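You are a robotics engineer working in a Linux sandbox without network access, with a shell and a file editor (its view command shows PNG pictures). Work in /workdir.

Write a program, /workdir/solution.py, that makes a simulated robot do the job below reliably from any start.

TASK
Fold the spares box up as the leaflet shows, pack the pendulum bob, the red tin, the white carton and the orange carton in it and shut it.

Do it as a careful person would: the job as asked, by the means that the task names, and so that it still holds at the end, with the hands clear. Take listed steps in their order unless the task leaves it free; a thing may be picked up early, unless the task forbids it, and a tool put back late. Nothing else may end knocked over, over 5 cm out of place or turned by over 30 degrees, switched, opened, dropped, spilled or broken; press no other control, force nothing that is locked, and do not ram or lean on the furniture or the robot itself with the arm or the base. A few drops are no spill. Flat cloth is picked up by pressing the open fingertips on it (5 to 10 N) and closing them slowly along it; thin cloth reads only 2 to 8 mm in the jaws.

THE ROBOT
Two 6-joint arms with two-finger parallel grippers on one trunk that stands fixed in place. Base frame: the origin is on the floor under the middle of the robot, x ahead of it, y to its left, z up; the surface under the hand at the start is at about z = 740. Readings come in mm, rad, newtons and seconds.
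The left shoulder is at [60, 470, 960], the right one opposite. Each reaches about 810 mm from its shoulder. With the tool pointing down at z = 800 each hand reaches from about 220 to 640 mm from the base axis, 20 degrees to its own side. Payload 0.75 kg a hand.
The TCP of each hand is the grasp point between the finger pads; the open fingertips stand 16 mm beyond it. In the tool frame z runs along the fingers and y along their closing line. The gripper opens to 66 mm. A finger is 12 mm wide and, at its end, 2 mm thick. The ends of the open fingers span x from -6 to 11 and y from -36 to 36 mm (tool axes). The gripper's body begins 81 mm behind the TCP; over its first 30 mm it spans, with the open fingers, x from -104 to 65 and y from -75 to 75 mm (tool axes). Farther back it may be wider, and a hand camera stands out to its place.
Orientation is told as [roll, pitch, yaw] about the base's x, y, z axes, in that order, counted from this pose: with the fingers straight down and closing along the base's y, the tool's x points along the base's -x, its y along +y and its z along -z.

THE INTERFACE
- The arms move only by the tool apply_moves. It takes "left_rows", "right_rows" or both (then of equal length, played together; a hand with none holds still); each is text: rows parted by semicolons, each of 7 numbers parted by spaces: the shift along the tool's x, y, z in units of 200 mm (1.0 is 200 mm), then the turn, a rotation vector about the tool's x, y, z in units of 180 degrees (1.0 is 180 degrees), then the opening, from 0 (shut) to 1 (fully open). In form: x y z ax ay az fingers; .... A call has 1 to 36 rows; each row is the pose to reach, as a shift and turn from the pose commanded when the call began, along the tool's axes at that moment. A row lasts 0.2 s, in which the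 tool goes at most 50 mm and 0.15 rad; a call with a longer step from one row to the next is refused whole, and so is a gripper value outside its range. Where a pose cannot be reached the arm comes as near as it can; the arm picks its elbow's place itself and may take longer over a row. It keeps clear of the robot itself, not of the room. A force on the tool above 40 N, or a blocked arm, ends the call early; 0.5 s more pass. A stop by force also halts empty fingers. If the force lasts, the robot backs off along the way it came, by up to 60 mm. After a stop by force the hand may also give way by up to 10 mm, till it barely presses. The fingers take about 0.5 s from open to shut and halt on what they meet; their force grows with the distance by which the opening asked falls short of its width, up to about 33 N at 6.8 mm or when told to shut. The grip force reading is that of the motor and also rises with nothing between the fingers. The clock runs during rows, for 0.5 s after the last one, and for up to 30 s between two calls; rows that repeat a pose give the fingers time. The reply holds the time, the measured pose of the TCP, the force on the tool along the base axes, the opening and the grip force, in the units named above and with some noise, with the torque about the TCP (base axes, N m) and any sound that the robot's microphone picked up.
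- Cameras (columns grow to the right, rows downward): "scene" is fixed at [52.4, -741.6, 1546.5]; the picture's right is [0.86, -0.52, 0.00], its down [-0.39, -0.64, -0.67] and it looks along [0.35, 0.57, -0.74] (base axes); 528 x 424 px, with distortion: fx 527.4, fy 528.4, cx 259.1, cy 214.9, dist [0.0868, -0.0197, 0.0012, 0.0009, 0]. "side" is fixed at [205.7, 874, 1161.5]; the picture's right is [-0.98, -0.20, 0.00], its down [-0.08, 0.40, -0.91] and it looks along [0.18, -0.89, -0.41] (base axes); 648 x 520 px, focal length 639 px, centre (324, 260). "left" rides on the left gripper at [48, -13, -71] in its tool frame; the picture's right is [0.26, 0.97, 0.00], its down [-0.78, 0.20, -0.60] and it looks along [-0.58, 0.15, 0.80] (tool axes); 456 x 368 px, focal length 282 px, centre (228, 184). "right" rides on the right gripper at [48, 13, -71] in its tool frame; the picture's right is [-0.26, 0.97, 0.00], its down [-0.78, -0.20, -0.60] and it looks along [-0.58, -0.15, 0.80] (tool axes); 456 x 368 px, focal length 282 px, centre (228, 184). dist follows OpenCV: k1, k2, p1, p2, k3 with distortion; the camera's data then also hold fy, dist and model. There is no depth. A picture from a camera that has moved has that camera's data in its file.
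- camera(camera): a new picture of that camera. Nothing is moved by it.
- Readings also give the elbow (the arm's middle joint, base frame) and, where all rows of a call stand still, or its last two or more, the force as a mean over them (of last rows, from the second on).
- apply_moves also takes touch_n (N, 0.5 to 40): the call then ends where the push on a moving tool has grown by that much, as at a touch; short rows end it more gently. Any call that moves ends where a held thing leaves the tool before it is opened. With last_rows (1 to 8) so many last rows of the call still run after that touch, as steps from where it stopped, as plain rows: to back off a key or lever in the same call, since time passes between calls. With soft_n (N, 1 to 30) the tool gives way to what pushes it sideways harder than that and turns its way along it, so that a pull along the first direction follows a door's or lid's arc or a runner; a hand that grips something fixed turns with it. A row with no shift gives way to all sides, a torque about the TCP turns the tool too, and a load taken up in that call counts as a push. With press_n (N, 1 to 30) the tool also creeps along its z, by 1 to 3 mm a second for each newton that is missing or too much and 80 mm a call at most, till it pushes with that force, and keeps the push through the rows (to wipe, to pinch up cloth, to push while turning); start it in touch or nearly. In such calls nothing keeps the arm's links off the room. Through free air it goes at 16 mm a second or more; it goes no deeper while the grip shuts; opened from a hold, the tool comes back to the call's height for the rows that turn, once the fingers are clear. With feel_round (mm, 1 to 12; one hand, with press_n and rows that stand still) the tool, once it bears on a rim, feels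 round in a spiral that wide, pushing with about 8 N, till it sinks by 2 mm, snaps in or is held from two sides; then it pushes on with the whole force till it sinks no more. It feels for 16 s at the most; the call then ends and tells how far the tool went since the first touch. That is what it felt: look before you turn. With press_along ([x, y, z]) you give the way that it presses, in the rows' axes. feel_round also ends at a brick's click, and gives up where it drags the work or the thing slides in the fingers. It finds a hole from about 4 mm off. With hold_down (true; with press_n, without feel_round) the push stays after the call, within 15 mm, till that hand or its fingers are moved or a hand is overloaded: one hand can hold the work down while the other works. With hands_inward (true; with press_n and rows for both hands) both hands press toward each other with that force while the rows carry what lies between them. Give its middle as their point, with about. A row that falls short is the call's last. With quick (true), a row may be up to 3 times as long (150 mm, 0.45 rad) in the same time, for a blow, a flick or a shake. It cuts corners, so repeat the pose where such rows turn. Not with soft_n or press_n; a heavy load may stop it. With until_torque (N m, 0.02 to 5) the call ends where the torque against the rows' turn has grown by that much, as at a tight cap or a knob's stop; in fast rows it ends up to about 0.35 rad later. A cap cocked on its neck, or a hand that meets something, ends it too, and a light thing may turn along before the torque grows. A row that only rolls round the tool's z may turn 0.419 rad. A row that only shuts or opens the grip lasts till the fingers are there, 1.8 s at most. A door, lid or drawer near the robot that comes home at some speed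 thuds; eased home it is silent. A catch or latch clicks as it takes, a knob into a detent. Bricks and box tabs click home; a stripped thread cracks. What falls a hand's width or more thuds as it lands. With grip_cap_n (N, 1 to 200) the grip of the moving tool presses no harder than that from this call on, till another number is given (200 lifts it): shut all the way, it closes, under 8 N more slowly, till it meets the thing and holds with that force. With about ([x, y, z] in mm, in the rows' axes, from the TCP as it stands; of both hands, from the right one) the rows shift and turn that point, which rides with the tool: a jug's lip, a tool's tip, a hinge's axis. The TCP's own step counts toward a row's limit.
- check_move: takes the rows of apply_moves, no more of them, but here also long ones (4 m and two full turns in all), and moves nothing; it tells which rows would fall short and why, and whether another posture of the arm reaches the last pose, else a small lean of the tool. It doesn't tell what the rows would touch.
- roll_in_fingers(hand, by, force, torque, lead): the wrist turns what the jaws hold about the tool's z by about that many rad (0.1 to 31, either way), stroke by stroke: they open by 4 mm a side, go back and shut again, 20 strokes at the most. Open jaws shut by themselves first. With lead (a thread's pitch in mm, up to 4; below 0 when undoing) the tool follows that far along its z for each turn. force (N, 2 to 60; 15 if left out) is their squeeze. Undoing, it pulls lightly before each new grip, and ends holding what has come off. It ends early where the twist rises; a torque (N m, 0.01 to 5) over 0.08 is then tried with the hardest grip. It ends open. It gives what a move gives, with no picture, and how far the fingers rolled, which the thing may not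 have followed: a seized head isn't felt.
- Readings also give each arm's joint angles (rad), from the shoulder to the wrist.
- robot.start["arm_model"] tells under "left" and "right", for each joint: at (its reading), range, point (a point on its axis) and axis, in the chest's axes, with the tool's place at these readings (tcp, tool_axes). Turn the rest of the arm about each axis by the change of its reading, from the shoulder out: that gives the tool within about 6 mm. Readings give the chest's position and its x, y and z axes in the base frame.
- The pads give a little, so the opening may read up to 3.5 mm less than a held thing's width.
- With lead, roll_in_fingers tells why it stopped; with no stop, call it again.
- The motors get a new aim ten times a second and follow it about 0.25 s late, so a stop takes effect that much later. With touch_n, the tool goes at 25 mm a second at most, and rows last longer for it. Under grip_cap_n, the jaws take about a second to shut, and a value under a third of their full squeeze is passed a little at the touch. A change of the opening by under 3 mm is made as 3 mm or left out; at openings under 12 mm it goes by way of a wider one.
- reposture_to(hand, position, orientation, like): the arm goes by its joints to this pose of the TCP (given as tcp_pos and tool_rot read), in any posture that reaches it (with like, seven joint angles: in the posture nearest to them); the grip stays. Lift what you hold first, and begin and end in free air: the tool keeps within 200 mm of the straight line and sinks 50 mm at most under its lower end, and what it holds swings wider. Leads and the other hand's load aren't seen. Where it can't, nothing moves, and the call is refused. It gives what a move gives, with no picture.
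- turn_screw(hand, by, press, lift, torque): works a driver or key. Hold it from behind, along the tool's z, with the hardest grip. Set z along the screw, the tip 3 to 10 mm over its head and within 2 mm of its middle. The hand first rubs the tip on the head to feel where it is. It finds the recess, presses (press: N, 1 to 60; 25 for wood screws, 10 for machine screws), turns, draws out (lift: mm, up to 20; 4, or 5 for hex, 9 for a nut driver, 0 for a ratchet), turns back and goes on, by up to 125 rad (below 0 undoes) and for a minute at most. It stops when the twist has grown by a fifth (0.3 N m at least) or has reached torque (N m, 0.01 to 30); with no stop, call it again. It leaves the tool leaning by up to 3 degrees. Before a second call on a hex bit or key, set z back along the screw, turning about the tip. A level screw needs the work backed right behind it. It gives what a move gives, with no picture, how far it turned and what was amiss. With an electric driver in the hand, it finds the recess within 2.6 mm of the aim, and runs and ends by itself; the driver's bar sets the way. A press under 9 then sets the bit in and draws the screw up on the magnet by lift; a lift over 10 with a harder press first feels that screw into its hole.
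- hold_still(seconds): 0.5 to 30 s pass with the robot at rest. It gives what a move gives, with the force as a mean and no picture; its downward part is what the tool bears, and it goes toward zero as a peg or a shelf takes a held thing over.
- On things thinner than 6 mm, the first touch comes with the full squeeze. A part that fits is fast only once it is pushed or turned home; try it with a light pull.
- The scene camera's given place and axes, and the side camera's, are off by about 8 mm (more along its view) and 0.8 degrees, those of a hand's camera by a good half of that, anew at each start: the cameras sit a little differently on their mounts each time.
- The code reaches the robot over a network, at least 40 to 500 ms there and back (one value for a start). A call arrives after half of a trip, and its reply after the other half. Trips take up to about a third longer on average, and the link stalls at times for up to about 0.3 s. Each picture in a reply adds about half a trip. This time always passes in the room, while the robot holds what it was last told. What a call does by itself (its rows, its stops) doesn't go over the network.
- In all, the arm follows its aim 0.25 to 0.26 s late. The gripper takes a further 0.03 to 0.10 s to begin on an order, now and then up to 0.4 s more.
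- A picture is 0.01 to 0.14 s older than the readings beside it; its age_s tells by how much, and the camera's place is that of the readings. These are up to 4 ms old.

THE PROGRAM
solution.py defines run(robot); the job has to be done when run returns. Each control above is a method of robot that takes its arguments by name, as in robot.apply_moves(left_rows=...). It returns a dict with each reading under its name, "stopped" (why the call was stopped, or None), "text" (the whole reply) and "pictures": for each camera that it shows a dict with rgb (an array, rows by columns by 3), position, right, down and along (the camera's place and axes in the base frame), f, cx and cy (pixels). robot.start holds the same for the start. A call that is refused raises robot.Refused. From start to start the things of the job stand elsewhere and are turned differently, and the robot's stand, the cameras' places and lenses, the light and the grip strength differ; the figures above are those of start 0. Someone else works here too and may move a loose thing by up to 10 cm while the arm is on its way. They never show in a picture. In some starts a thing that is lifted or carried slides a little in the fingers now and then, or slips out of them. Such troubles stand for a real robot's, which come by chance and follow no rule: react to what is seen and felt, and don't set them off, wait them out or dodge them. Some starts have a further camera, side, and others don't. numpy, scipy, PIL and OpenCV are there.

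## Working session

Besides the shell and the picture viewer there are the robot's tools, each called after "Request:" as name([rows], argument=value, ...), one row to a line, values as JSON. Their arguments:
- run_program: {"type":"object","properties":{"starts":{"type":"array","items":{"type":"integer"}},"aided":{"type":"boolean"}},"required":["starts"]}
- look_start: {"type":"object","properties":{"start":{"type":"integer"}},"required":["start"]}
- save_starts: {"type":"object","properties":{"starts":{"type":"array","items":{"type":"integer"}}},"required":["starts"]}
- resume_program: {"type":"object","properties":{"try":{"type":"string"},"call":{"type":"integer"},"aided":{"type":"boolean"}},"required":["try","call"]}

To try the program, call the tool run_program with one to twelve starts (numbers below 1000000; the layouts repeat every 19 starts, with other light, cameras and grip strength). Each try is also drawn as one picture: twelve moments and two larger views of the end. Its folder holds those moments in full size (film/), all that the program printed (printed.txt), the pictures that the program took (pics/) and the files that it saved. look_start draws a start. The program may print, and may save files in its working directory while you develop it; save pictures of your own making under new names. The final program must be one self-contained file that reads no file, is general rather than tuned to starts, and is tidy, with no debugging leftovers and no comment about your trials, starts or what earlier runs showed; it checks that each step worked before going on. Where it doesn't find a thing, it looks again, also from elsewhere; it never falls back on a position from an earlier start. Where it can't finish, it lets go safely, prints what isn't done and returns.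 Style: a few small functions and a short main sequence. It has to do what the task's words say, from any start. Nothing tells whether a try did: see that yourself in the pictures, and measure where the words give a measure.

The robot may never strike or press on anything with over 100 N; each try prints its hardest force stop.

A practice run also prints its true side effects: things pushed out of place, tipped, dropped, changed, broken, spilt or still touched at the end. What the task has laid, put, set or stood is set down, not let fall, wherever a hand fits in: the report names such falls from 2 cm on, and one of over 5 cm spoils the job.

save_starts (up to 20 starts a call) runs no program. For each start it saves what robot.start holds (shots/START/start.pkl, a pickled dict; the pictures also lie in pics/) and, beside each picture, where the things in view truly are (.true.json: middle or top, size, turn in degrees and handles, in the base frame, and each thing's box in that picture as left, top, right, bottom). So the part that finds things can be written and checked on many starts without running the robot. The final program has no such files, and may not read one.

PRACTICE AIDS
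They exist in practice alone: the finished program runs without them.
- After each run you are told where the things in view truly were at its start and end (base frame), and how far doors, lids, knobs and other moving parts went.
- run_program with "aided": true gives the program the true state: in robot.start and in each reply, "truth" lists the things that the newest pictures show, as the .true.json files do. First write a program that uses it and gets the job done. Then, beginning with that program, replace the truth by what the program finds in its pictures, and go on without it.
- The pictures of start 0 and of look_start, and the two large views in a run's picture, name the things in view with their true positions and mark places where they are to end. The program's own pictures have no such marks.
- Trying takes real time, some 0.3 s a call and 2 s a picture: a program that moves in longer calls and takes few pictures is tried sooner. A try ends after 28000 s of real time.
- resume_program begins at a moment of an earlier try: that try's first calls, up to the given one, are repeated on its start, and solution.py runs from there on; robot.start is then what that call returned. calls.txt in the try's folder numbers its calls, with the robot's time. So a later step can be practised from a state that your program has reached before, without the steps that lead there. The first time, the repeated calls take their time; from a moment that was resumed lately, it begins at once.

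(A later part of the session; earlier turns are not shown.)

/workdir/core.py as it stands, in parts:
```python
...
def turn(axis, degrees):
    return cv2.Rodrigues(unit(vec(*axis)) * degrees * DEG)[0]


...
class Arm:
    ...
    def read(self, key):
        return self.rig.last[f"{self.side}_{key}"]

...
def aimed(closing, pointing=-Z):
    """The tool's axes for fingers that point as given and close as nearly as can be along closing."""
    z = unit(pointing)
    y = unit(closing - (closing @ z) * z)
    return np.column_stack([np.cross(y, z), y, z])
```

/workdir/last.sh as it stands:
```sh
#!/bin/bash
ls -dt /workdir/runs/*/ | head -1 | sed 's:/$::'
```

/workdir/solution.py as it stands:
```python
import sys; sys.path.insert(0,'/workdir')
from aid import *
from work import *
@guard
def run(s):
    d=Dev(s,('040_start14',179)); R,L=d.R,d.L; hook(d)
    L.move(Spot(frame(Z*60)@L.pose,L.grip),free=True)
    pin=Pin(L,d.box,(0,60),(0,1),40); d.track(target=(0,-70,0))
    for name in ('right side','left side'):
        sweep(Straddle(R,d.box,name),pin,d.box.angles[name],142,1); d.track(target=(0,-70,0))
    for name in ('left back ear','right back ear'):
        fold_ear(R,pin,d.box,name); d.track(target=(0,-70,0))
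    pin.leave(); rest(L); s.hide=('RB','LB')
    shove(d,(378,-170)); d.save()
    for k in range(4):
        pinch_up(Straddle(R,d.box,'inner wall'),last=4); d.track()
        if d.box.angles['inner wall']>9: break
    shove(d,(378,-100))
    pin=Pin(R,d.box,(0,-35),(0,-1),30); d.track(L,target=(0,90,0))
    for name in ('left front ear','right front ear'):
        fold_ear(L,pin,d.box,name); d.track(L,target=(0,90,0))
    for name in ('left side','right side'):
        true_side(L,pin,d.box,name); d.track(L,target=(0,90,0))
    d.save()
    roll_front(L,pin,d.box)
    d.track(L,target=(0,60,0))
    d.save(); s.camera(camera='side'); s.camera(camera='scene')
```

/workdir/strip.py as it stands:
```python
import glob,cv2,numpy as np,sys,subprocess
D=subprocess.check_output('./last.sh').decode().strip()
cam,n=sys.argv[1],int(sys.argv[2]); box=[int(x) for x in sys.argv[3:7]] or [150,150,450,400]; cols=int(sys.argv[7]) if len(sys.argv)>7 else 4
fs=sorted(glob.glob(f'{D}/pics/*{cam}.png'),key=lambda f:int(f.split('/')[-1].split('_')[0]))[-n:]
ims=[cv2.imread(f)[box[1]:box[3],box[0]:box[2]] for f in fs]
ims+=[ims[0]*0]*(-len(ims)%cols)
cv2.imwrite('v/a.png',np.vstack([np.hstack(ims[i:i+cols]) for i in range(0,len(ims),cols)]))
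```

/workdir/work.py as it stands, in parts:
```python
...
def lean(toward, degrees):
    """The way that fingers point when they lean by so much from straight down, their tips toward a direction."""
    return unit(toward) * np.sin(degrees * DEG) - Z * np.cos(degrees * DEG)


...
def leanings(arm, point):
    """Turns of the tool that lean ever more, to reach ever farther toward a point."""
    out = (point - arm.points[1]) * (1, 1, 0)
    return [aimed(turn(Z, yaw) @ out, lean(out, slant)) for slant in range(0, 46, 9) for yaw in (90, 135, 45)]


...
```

View /workdir/v/a.png

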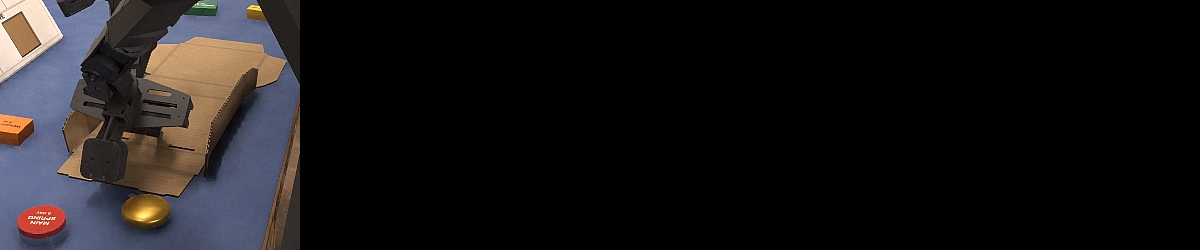

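```bash
cd /workdir; python3 - <<'E'
s=open('work.py').read()
s=s.replace('''    return [aimed(turn(Z, yaw) @ out, lean(out, slant)) for slant in range(0, 46, 9) for yaw in (90, 135, 45)]''',
'''    return [aimed(turn(Z, yaw) @ out, lean(toward, slant))
            for slant in range(0, 46, 9) for toward in (out, -X) for yaw in (90, 120, 60, 150, 30, 180, 0)]''')
open('work.py','w').write(s)
E
sed -i 's/,142,1); d.track/,139 if name[0]=="r" else 146,1); d.track/' solution.py
```

```text
(no output)
```

Request:
resume_program(try="040_start14", call=179, aided=true)

```text
start 14: the program ran to its end; ended at 638 s after 186 calls; force stops 0; side effects: wp is still touched; picture: runs/054_start14/film.png
truly, at the start (base frame, mm): spares box middle [365.0, -130.0, 741.0], turned 171.0 degrees; pendulum bob middle [343.0, 99.0, 749.0], turned -134.0 degrees; spares box inside top [365.0, -131.0, 743.0], turned 171.0 degrees; red tin middle [439.0, 160.0, 749.0], turned 12.0 degrees; white carton middle [322.0, 244.0, 749.0], turned 73.0 degrees; orange carton middle [583.0, -30.0, 750.0], turned -1.0 degrees; spares box right side middle [255.0, -112.0, 741.0], turned to 0.0 degrees (shut 90.0, open 0.0); spares box back wall middle [348.0, -240.0, 741.0], turned to -0.0 degrees (shut 90.0, open 0.0); spares box front wall middle [382.0, -20.0, 741.0], turned to -0.0 degrees (shut 90.0, open 0.0); spares box right back ear middle [238.0, -222.0, 741.0], turned to 0.0 degrees (shut 90.0, open 0.0); spares box left side middle [475.0, -147.0, 741.0], turned to 0.0 degrees (shut 90.0, open 0.0); spares box right front ear middle [273.0, -1.0, 741.0], turned to -0.0 degrees (shut 90.0, open 0.0); spares box wall top middle [387.0, 8.0, 741.0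], turned to -0.0 degrees (shut 90.0, open 0.0); spares box left back ear middle [458.0, -256.0, 741.0], turned to 0.0 degrees (shut 90.0, open 0.0); spares box inner wall middle [391.0, 35.0, 741.0], turned to 0.0 degrees (shut 90.0, open 0.0); spares box left front ear middle [492.0, -36.0, 741.0], turned to -0.0 degrees (shut 90.0, open 0.0)
truly, at the end (base frame, mm): spares box middle [393.0, -103.0, 741.0], turned -179.0 degrees; pendulum bob middle [343.0, 110.0, 749.0], turned -132.0 degrees; spares box inside top [393.0, -104.0, 743.0], turned -179.0 degrees; red tin middle [439.0, 160.0, 749.0], turned 12.0 degrees; white carton middle [322.0, 244.0, 749.0], turned 73.0 degrees; orange carton middle [583.0, -30.0, 750.0], turned -1.0 degrees; spares box back wall middle [395.0, -214.0, 742.0], turned to 0.2 degrees (shut 90.0, open 0.0); spares box left back ear middle [456.0, -188.0, 768.0], turned to 81.4 degrees (shut 90.0, open 0.0); spares box left side middle [481.0, -100.0, 766.0], turned to 84.8 degrees (shut 90.0, open 0.0); spares box right side middle [304.0, -105.0, 766.0], turned to 85.1 degrees (shut 90.0, open 0.0); spares box right back ear middle [307.0, -215.0, 766.0], turned to 0.9 degrees (shut 90.0, open 0.0); spares box left front ear middle [450.0, -14.0, 769.0], turned to 82.7 degrees (shut 90.0, open 0.0); spares box right front ear middle [331.0, -17.0, 768.0], turned to 82.9 degrees (shut 90.0, open 0.0); spares box front wall middle [390.0, 0.0, 760.0], turned to 49.0 degrees (shut 90.0, open 0.0); spares box inner wall middle [390.0, 9.0, 805.0], turned to 62.9 degrees (shut 90.0, open 0.0); spares box wall top middle [390.0, 18.0, 781.0], turned to 5.8 degrees (shut 90.0, open 0.0)
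truly, parts that move: spares box right side turns from 90 (shut) to 0 (open) degrees: 0 at the start, 0 to 142.4 on the way, 85.1 at the end; spares box back wall turns from 90 (shut) to 0 (open) degrees: -0 at the start, -2.1 to 0.2 on the way, 0.2 at the end; spares box front wall turns from 90 (shut) to 0 (open) degrees: -0 at the start, -0.2 to 90.8 on the way, 49 at the end; spares box right back ear turns from 90 (shut) to 0 (open) degrees: 0 at the start, -17.7 to 2.6 on the way, 0.9 at the end; spares box left side turns from 90 (shut) to 0 (open) degrees: 0 at the start, 0 to 142 on the way, 84.8 at the end; spares box right front ear turns from 90 (shut) to 0 (open) degrees: -0 at the start, -17.7 to 157 on the way, 82.9 at the end; spares box wall top turns from 90 (shut) to 0 (open) degrees: -0 at the start, -0 to 17.9 on the way, 5.8 at the end; spares box left back ear turns from 90 (shut) to 0 (open) degrees: 0 at the start, -16.4 to 156.9 on the way, 81.4 at the end
```

```bash
cd /workdir; D=$(./last.sh); cat $D/log.txt | sed -E 's/track .*\} box/track/' | grep -v -E '^[0-9]+ (RS|LS|I) (0|7|press|5|11|18) '; python3 strip.py side 16
```

```text
186 track 381 -139 -4 | RS=75.5 LS=74.4
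194 RS 14 A [-65.6  31.8] B [-30.8  31.5] phi 139.8 g 33.0/33.2 N 2.0 [ 9  9 11] 381 -139 -3 
196 RS held A [-65.6  31.8] B [-30.8  31.5] phi 142.4 g 33.0/33.2 N 2.0 [ 9  9 11] 381 -138 -3 
202 track 381 -138 -3 | RS=84.9 LS=74.4 RF=-5.8 RB=-5.8
210 LS 14 A [-62.6  26. ] B [-27.8  26.2] phi 139.6 g 33.0/33.2 N 1.7 [12  7  9] 381 -138 -3 
212 LS held A [-62.6  26. ] B [-27.8  26.2] phi 142.0 g 33.0/33.2 N 1.7 [12  7  9] 381 -139 -4 
218 track 381 -138 -4 | RS=84.9 LS=84.6 RF=-5.8 LF=-4.4 RB=-5.8 LB=-4.4
222 LB bent [-7.5 57.1  5.6] [14.1 56.8  5.7] [ 1  2 14] [-9 -9  3] gL 20.0 0.2 box 380 -138 -4 | F=1.1 RS=84.8 LS=81.3 RF=-5.8 LF=-4.4 RB=-5.8 LB=156.9  
228 track 380 -138 -4 | RS=84.8 LS=80.6 RF=-5.8 LF=-4.4 RB=-5.8 LB=82.3
232 RB bent [13.4 73.   5.6] [34.7 73.5  5.9] [ 1  6 15] [ -8 -27  11] gL 19.7 0.2 box 401 -121 -4 | RS=124.6 LS=80.6 RF=-5.8 LF=-4.4 RB=1.2 LB=82.2  
238 track 388 -138 1 | RS=84.9 LS=84.9 RF=-6.7 LF=-5.1 LB=82.0
248 track 385 -168 2 | RS=84.6 LS=84.7 RF=-6.7 LF~-5.1
== saved 248 
253 I pinch A [-2.9  3.1] B [47.5  1.2] phi 1.8 g 45.6/48.9 N 9.5 [ 5 -1 16] 385 -168 2  
261 I 26 A [-2.   3.9] B [42.6 20.4] phi 17.9 g 42.5/45.9 N 10.2 [14 -8 12] 385 -169 2  
263 I 35 A [-0.5  5.1] B [40.3 27.7] phi 25.0 g 42.5/45.1 N 6.8 [10 -8 11] 385 -170 2  
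265 I 45 A [-0.8  4.9] B [35.5 33.8] phi 34.4 g 42.5/44.8 N 6.0 [ 7 -6  8] 385 -170 2  
267 I open A [-8.   7.8] B [44.8 49.9] phi 12.4 g 66.0/65.9 N 0.1 [-2  0 -7] 385 -175 2  
272 track 385 -175 2 | I~12.4 RS=84.5 LS=84.6 RF=-6.6 LF~-5.1
280 track 393 -104 1 | I=12.8 RS=84.3 LS=84.4 RF=-6.6 LF~-5.1
286 track 393 -104 1 | I~12.8 RS=84.3 LS=84.4 RF=-6.6 LF=-5.1
290 LF bent [64.5 44.7 34.3] [63.4 43.6 34.3] [-16  21   2] [3 1 9] gL 0.0 22.4 box 393 -104 1 | I=12.8 RS=84.3 LS=76.1 RF=-6.6 LF=149.5  
296 track 393 -104 1 | I~12.8 RS=84.3 LS=75.8 RF=-6.6 LF=77.9
300 RF bent [-61.8  48.3  36.1] [-62.7  47.   36.1] [-11  22   3] [ 2 -1 14] gL 0.0 22.4 box 394 -107 2 | I=12.8 RS=86.3 LS=75.8 RF=155.5 LF=77.8  
306 track 394 -107 2 | I~12.8 RS=80.7 LS=75.8 RF=81.4 LF=77.8
310 LS bent [110.5  41.1  38. ] [109.3  40.   38. ] [ 20 -19  -4] [-3 -4 14] gL 0.0 22.9 box 394 -107 2 | I=12.8 RS=80.7 LS=92.0 RF=81.4 LF=77.8  
316 track 393 -107 2 | I~12.8 RS=80.6 LS=85.1 RF=81.4 LF=77.8
320 RS bent [-99.8  45.3  30.3] [-100.8   44.1   30.3] [-15  26   3] [ 0 -3 12] gL 0.0 22.8 box 393 -107 2 | I=12.8 RS=92.0 LS=85.1 RF=81.4 LF=77.8  
326 track 394 -107 2 | I~12.8 RS=85.2 LS=85.1 RF=81.4 LF=77.8
== saved 326 
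330 front push [ -3.6 177.3   4.9] [ -4.2 145.7  21.9] [ 9 -6 -6] [-2 -6 12] gL 34.3 0.7 box 393 -107 2 | F=2.7 T=2.1 I=15.7 RS=85.2 LS=85.1 RF=81.4 LF=77.8  
332 front 12 [ -3.3 174.8  12. ] [ -4.  143.3  29.1] [12 -8 -8] [-1 -6 13] gL 34.3 0.4 box 393 -107 2 | F=5.9 T=3.2 I=17.0 RS=85.2 LS=85.1 RF=81.4 LF=77.8  
334 front 38 [ -2.1 154.6  47.3] [ -3.9 123.   64.3] [ 2  1 -8] [ 1 -4 13] gL 34.3 1.4 box 393 -107 2 | F=22.3 T=9.2 I=25.8 RS=85.1 LS=85.1 RF=81.3 LF=77.8  
336 front 64 [ -0.8 121.   77.5] [-3.9 89.4 94.1] [-9 13  1] [-1 -4 12] gL 34.3 0.9 box 393 -107 2 | F=55.1 T=7.4 I=22.6 RS=83.5 LS=81.1 RF=83.1 LF=81.5  
338 front 90 [-0.2 86.3 88.5] [ -4.6  54.7 104.9] [-7 13  2] [-1 -4 12] gL 34.3 0.2 box 393 -107 2 | F=79.8 T=7.0 I=22.1 RS=82.4 LS=80.2 RF=87.7 LF=87.3  
340 roll 40 [-4.1 59.3 83.1] [-8.9 28.2 99.4] [-6 13  6] [-1 -5 13] gL 33.8 0.0 box 393 -107 2 | F=90.8 T=13.4 I=32.3 RS=82.4 LS=80.2 RF=92.3 LF=91.9  
342 roll 80 [-3.4 49.3 59.8] [-7.9 18.3 75.7] [-5  8  7] [ 0 -1 14] gL 33.5 0.0 box 393 -107 2 | F=89.1 T=17.9 I=75.6 RS=82.4 LS=80.2 RF=89.7 LF=90.2  
344 roll shut [-4.8 51.1 54.5] [-4.8 49.5 54.5] [-11  21   3] [ 1 -2 12] gL 0.0 23.9 box 393 -107 2 | F=85.6 T=14.4 I=88.5 RS=82.3 LS=80.3 RF=88.8 LF=88.6  
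346 roll open [-5.2 96.8 55.8] [-5.7 48.5 55.4] [  9 -19   2] [ 1 -2 12] gL 46.7 0.4 box 393 -106 2 | F=47.7 T=13.7 I=99.4 RS=82.6 LS=82.6 RF=80.4 LF=80.4  
348 roll 105 [-5.  85.9 54.2] [-5.6 43.8 54.7] [ 0 -2 10] [-1 -2 13] gL 40.5 0.5 box 393 -106 2 | F=58.8 T=14.2 I=106.9 RS=90.0 LS=90.0 RF=93.0 LF=92.2  
350 roll 130 [-4.7 77.3 51.8] [-5.2 49.  52.2] [-1 -8 20] [ 0 -1 11] gL 26.7 2.4 box 393 -107 2 | F=69.6 T=13.8 I=106.4 RS=92.0 LS=92.0 RF=103.9 LF=103.6  
352 roll 155 [-4.5 72.4 51.1] [-4.9 55.1 51.8] [  2 -11  17] [-1 -1 12] gL 15.7 0.3 box 394 -107 2 | F=74.1 T=13.6 I=105.9 RS=92.0 LS=92.0 RF=104.1 LF=104.0  
354 roll 180 [-3.3 68.8 51.1] [-3.4 62.9 51.3] [  2 -12  11] [-1 -2 14] gL 4.3 0.1 box 394 -107 2 | F=74.4 T=13.4 I=106.5 RS=92.0 LS=88.4 RF=102.6 LF=88.3  
356 roll squeeze [-2.6 68.  50.5] [-2.7 66.4 50.6] [  2 -10  11] [-1 -1 14] gL 0.0 25.8 box 394 -107 2 | F=74.5 T=13.1 I=107.1 RS=91.0 LS=88.5 RF=97.8 LF=88.2  
358 roll free [-3.7 76.7 52.4] [-4.4 50.1 53.9] [ 0 -5 12] [-1 -1 10] gL 25.1 0.1 box 393 -103 1 | F=71.5 T=12.4 I=107.4 RS=89.4 LS=88.8 RF=90.8 LF=88.1  
363 track 393 -103 1 | F=49.0 T=5.8 I=62.9 RS=85.1 LS=84.8 RF=82.9 LF=82.7
== saved 363 
```

View /workdir/v/a.png

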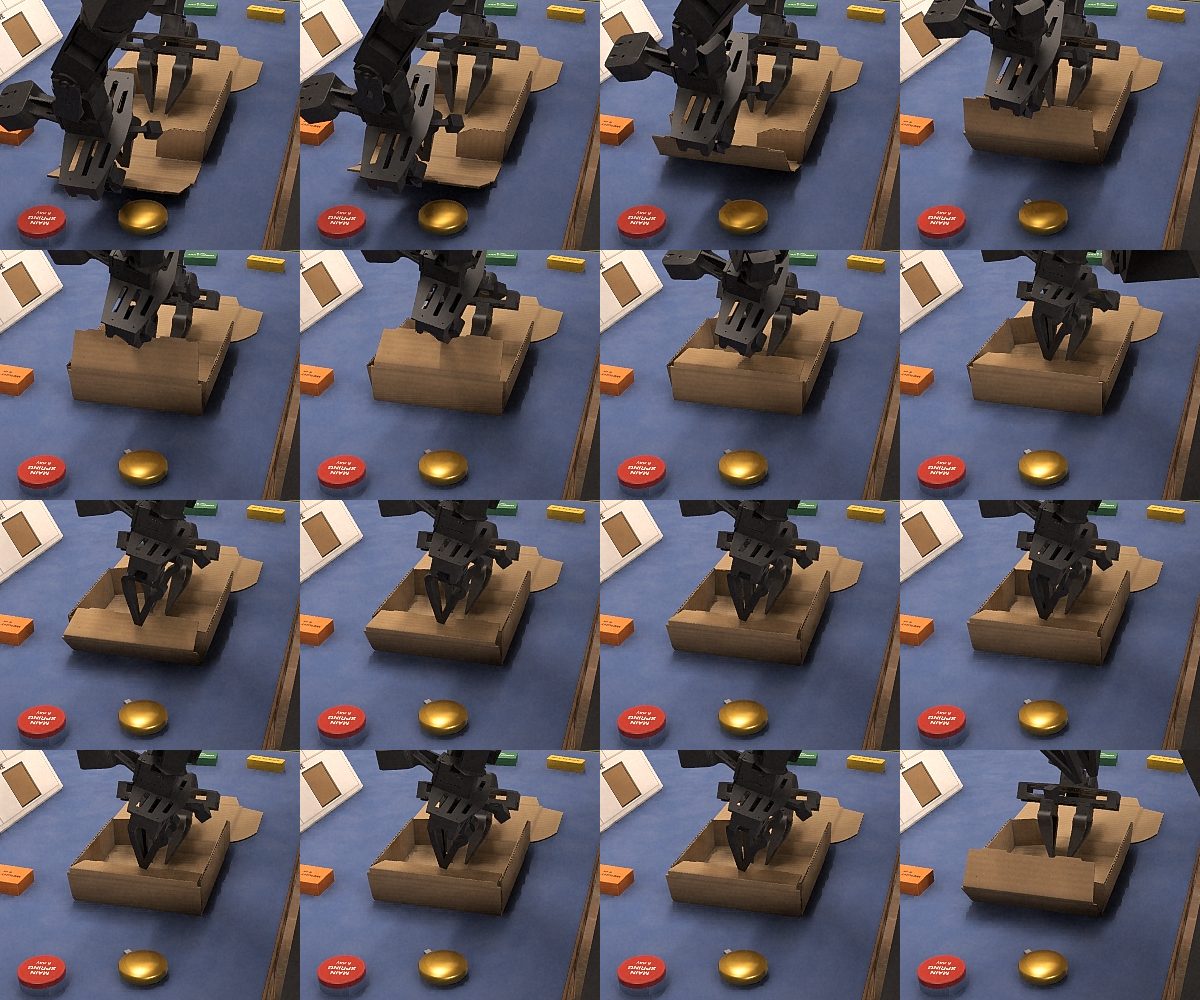

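```bash
cd /workdir; ls; wc -l *.py; cat core.py
```

```text
__pycache__
aid.py
boxfit.py
cal3.py
cal4.py
cal5.py
cal_fit.pkl
calan.py
calan2.py
colstat.py
core.py
dev.py
fold.py
fran.py
kan.py
last.sh
layouts.py
look.py
mont.py
off.py
old
pics
runs
shots
sight.py
solution.py
start0
strip.py
t_cal.py
t_search.py
tips.py
v
viz.py
work.py
   93 aid.py
   80 boxfit.py
   42 cal3.py
   17 cal4.py
   69 cal5.py
   11 calan.py
   31 calan2.py
   19 colstat.py
  252 core.py
  113 dev.py
  129 fold.py
   21 fran.py
    6 kan.py
   26 layouts.py
   50 look.py
   16 mont.py
    8 off.py
  240 sight.py
   27 solution.py
    7 strip.py
   11 t_cal.py
   12 t_search.py
   21 tips.py
   26 viz.py
  244 work.py
 1571 total
import re
from collections import Counter, namedtuple

import numpy as np
import cv2
from scipy.spatial.transform import Rotation

DEG = np.pi / 180
X, Y, Z = np.eye(3)
TABLE = 740.0
JOINTS = [0, 1, 3, 4, 5, 6]
GAP = 66.0
TIP = np.array([2.7, 0.0, 16.0])
STIFFNESS = np.array([82, 295, 283, 46, 60, 15])
STAND = (195, 860)
HULL = np.array([(x, y, z) for y0, z, xs in ((36, 16, (-2, 8)), (75, -75, (-30, 35)), (25, -65, (65,)), (25, -90, (-104,)), (30, -200, (-30, 30)))
                 for x in xs for y in (-y0, y0)], float)
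Row = namedtuple("Row", "aim grip sense wanted load")
Spot = namedtuple("Spot", "T grip load", defaults=[np.zeros(6)])


def vec(*a):
    return np.array(a, float)


def unit(a):
    return a / np.linalg.norm(a)


def turn(axis, degrees):
    return cv2.Rodrigues(unit(vec(*axis)) * degrees * DEG)[0]


def rotvec(R):
    return Rotation.from_matrix(R).as_rotvec()


def frame(p=(0, 0, 0), R=np.eye(3)):
    T = np.eye(4)
    T[:3, :3], T[:3, 3] = R, p
    return T


def twist(x):
    return frame(x[:3], cv2.Rodrigues(vec(*x[3:6]))[0])


def untwist(T):
    return np.r_[T[:3, 3], rotvec(T[:3, :3])]


def camera_frame(picture):
    axes = np.column_stack([picture[name] for name in ("right", "down", "along")])
    return frame(picture["position"], Rotation.from_matrix(axes).as_matrix())


def inv(T):
    return frame(-T[:3, :3].T @ T[:3, 3], T[:3, :3].T)


def put(T, points):
    return np.asarray(points, float) @ T[:3, :3].T + T[:3, 3]


def about(point, R):
    return frame(point - R @ point, R)


def blend(A, B, t):
    R = A[:3, :3] @ cv2.Rodrigues(t * rotvec(A[:3, :3].T @ B[:3, :3]))[0]
    return frame(A[:3, 3] + t * (B[:3, 3] - A[:3, 3]), R)


def clear_of_stand(T):
    points = put(T, HULL)
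    return bool(np.all((points[:, 0] > STAND[0]) | (points[:, 2] > STAND[1])))


class Arm:
    """One arm: its kinematics, the errors of its readings, and moves that allow for joint friction."""

    def __init__(self, rig, side):
        model = rig.robot.start["arm_model"][side]
        chest = vec(*rig.robot.start["chest position"])
        self.rig, self.side = rig, side
        self.zero = vec(*model["at"])[JOINTS]
        self.limits = np.array(model["range"])[JOINTS]
        self.points = np.array(model["point"])[JOINTS] + chest
        self.axes = np.array([unit(vec(*a)) for a in np.array(model["axis"])[JOINTS]])
        self.home = frame(model["tcp"] + chest, Rotation.from_matrix(np.array(model["tool_axes"]).T).as_matrix())
        self.errors = np.zeros(17)
        self.mount = inv(self.forward(self.q)[0]) @ camera_frame(rig.robot.start["pictures"][side])
        self.aim, self.wanted, self.sense, self.load, self.grip = self.q, self.q, np.zeros(6), np.zeros(6), 1.0

    def read(self, key):
        return self.rig.last[f"{self.side}_{key}"]

    @property
    def q(self):
        return vec(*self.read("joint angles"))[JOINTS]

    @property
    def pose(self):
        return self.truly(self.q)[0]

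    def truly(self, q, errors=None):
        """Where the tool really is at readings q, and its Jacobian: the errors are joint offsets, then the shoulder's shift and tilt."""
        errors = self.errors if errors is None else errors
        T, J, _ = self.forward(q + errors[:6])
        return frame(self.points[1]) @ twist([*errors[6:11], 0]) @ frame(-self.points[1]) @ T, J

    def eye(self, q, errors=None):
        """Where the hand's camera really is at readings q: the last six errors are those of its mount."""
        errors = self.errors if errors is None else errors
        return self.truly(q, errors)[0] @ self.mount @ twist(errors[11:])

    def forward(self, q):
        T, points, axes = np.eye(4), np.zeros((6, 3)), np.zeros((6, 3))
        for j in range(6):
            points[j], axes[j] = put(T, self.points[j]), T[:3, :3] @ self.axes[j]
            T = T @ about(self.points[j], cv2.Rodrigues(self.axes[j] * (q[j] - self.zero[j]))[0])
        T = T @ self.home
        return T, np.vstack([np.cross(axes, T[:3, 3] - points).T, axes.T]), points

    def solve(self, goal, q):
        """Joint readings near q that put the tool truly at goal, and what is left over in mm."""
        weight = vec(1, 1, 1, 150, 150, 150)
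        for _ in range(40):
            T, J = self.truly(q)
            miss = weight * np.r_[goal[:3, 3] - T[:3, 3], rotvec(goal[:3, :3] @ T[:3, :3].T)]
            if np.linalg.norm(miss) < 0.05:
                break
            J = J * weight[:, None]
            dq = np.linalg.solve(J.T @ J + 20 * np.eye(6), J.T @ miss)
            q = np.clip(q + dq * min(1, 0.3 / np.abs(dq).max()), self.limits[:, 0] + 0.04, self.limits[:, 1] - 0.04)
        return q, np.linalg.norm(miss)

    def lag(self, q, sense, press=0):
        """By how much each joint trails its aim when it has last moved in the given sense; pressing down takes weight off the gears."""
        points = self.forward(q)[2]
        reach, borne = np.linalg.norm((points[4] - points[1])[:2]) / 500, max(0.2, abs(1 - press / 14))
        return sense * vec(3, 12 * reach * borne, 8.5 * borne, 4.5, 4.5, 4.5) / 1000 + vec(0, -2 * reach, 0, 0, -1, 0) / 1000

    def plan(self, way, step, spin, slack):
        """Joint aims along straight lines through way, a list of Spots."""
        q, sense, load, aim, rows = self.wanted, self.sense, self.load, self.aim, []
        last = Spot(self.truly(q)[0], self.grip, load)
        for goal in way:
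            count = rows_between(last.T, goal.T, step, spin)
            count = max(count, int(np.ceil(np.linalg.norm((goal.load - last.load)[:3]) / 10)))
            for t in np.arange(1, count + 1) / count:
                new, miss = self.solve(blend(last.T, goal.T, t), q)
                if miss > slack:
                    raise Stuck(f"the {self.side} hand cannot reach {goal.T[:3, 3].round()}")
                sense, q = np.clip(sense + (new - q) / 0.001, -1, 1), new
                load = last.load + t * (goal.load - last.load)
                before, aim = aim, q + self.lag(q, sense, -load[2]) + self.truly(q)[1].T @ load / 1000 / STIFFNESS
                parts = rows_between(self.forward(before)[0], self.forward(aim)[0], 46, 8)
                for share in np.arange(1, parts + 1) / parts:
                    rows.append(Row(before + share * (aim - before), last.grip + t * (goal.grip - last.grip), sense, q, load))
            last = goal
        return rows

    def text(self, rows):
        back, lines = inv(self.forward(self.aim)[0]), []
        for row in rows:
            T = back @ self.forward(row.aim)[0]
            lines.append(" ".join(f"{x:.6f}" for x in [*T[:3, 3] / 200, *rotvec(T[:3, :3]) / np.pi, np.clip(row.grip, 0, 1)]))
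        return ";".join(lines)

    def move(self, *way, **options):
        return self.rig.move({self: way}, **options)

    def posture(self, T):
        """Joint readings that put the tool at T with the wrist well inside its range, or None."""
        heading = np.arctan2(*(T[:2, 3] - self.points[1, :2])[::-1]) * self.axes[0, 2]
        q = vec(heading, 0.5, 1.4, 0, 1.2, 0)
        tilt = self.truly(q)[0][:3, :3].T @ T[:3, :3]
        q[5] = np.arctan2(tilt[1, 0] - tilt[0, 1], tilt[0, 0] + tilt[1, 1]) * np.sign(self.axes[5] @ self.home[:3, 2])
        q, miss = self.solve(T, q)
        return q if miss < 1 and q[4] > 0.3 and abs(q[5]) < 2.9 and clear_of_stand(T) else None

    def reaches(self, *way):
        return all(self.posture(spot.T) is not None for spot in way)

    def travel(self, *way, **options):
        """Move through free air, turning the wrist the way that its joints allow, and come to rest there."""
        q, grip, legs = self.wanted, self.grip, []
        for spot in way:
            goal = self.posture(spot.T)
            if goal is None:
                raise Stuck(f"the {self.side} hand cannot reach {spot.T[:3, 3].round()}")
            start, count = self.truly(q)[0][:3, 3], int(abs(goal - q).max() / 0.6) + 1
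            for t in np.arange(1, count + 1) / count:
                R = self.truly(q + t * (goal - q))[0][:3, :3]
                legs.append(Spot(frame(start + t * (spot.T[:3, 3] - start), R), grip + t * (spot.grip - grip)))
            q, grip = goal, spot.grip
        return self.move(*legs, legs[-1], step=40, spin=7.5, free=True, **options)


def rows_between(A, B, step, spin):
    shift, angle = np.linalg.norm(B[:3, 3] - A[:3, 3]), np.linalg.norm(rotvec(A[:3, :3].T @ B[:3, :3]))
    return int(max(shift / step, angle / (spin * DEG))) + 1


class Stuck(Exception):
    """The job cannot go on."""


class Rig:
    """The robot with its two arms and its newest readings."""

    def __init__(self, robot):
        self.robot, self.last = robot, robot.start
        self.left, self.right = Arm(self, "left"), Arm(self, "right")

    def move(self, ways, step=30, spin=6, free=False, **options):
        plans = {arm: arm.plan(way, step, spin, 50 if free else 4) for arm, way in ways.items()}
        done, length = 0, max(map(len, plans.values()))
        while done < length:
            part = {arm: [rows[min(k, len(rows) - 1)] for k in range(done, min(length, done + 36))] for arm, rows in plans.items()}
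            self.last = self.robot.apply_moves(**{f"{arm.side}_rows": arm.text(rows) for arm, rows in part.items()}, **options)
            stopped, count = self.last["stopped"], min(36, length - done)
            slipped = re.search(r"row (\d+).*held thing", stopped or "")
            if slipped:
                print("SLIP", stopped)
                stopped, count = None, int(slipped[1])
            done += count
            for arm, rows in part.items():
                arm.aim, arm.grip, arm.sense, arm.wanted, arm.load = rows[count - 1]
                if stopped or free and done == length:
                    arm.aim, arm.wanted, arm.load = arm.q + arm.lag(arm.q, arm.sense) * (not stopped), arm.q, np.zeros(6)
            if stopped:
                return False
        return True


def hand(tip, R, grip, finger=0, push=np.zeros(3)):
    """The Spot that puts a fingertip at tip, pushing with a force: finger is +1 or -1 along the tool's y, or 0 for their middle."""
    lever = R @ (TIP + Y * finger * (grip * GAP / 2 + 0.8))
    return Spot(frame(tip - lever, R), grip, np.r_[push, np.cross(lever, push)])


def tip_of(T, grip, finger=0):
    return put(T, TIP + Y * finger * (grip * GAP / 2 + 0.8))


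def aimed(closing, pointing=-Z):
    """The tool's axes for fingers that point as given and close as nearly as can be along closing."""
    z = unit(pointing)
    y = unit(closing - (closing @ z) * z)
    return np.column_stack([np.cross(y, z), y, z])
```

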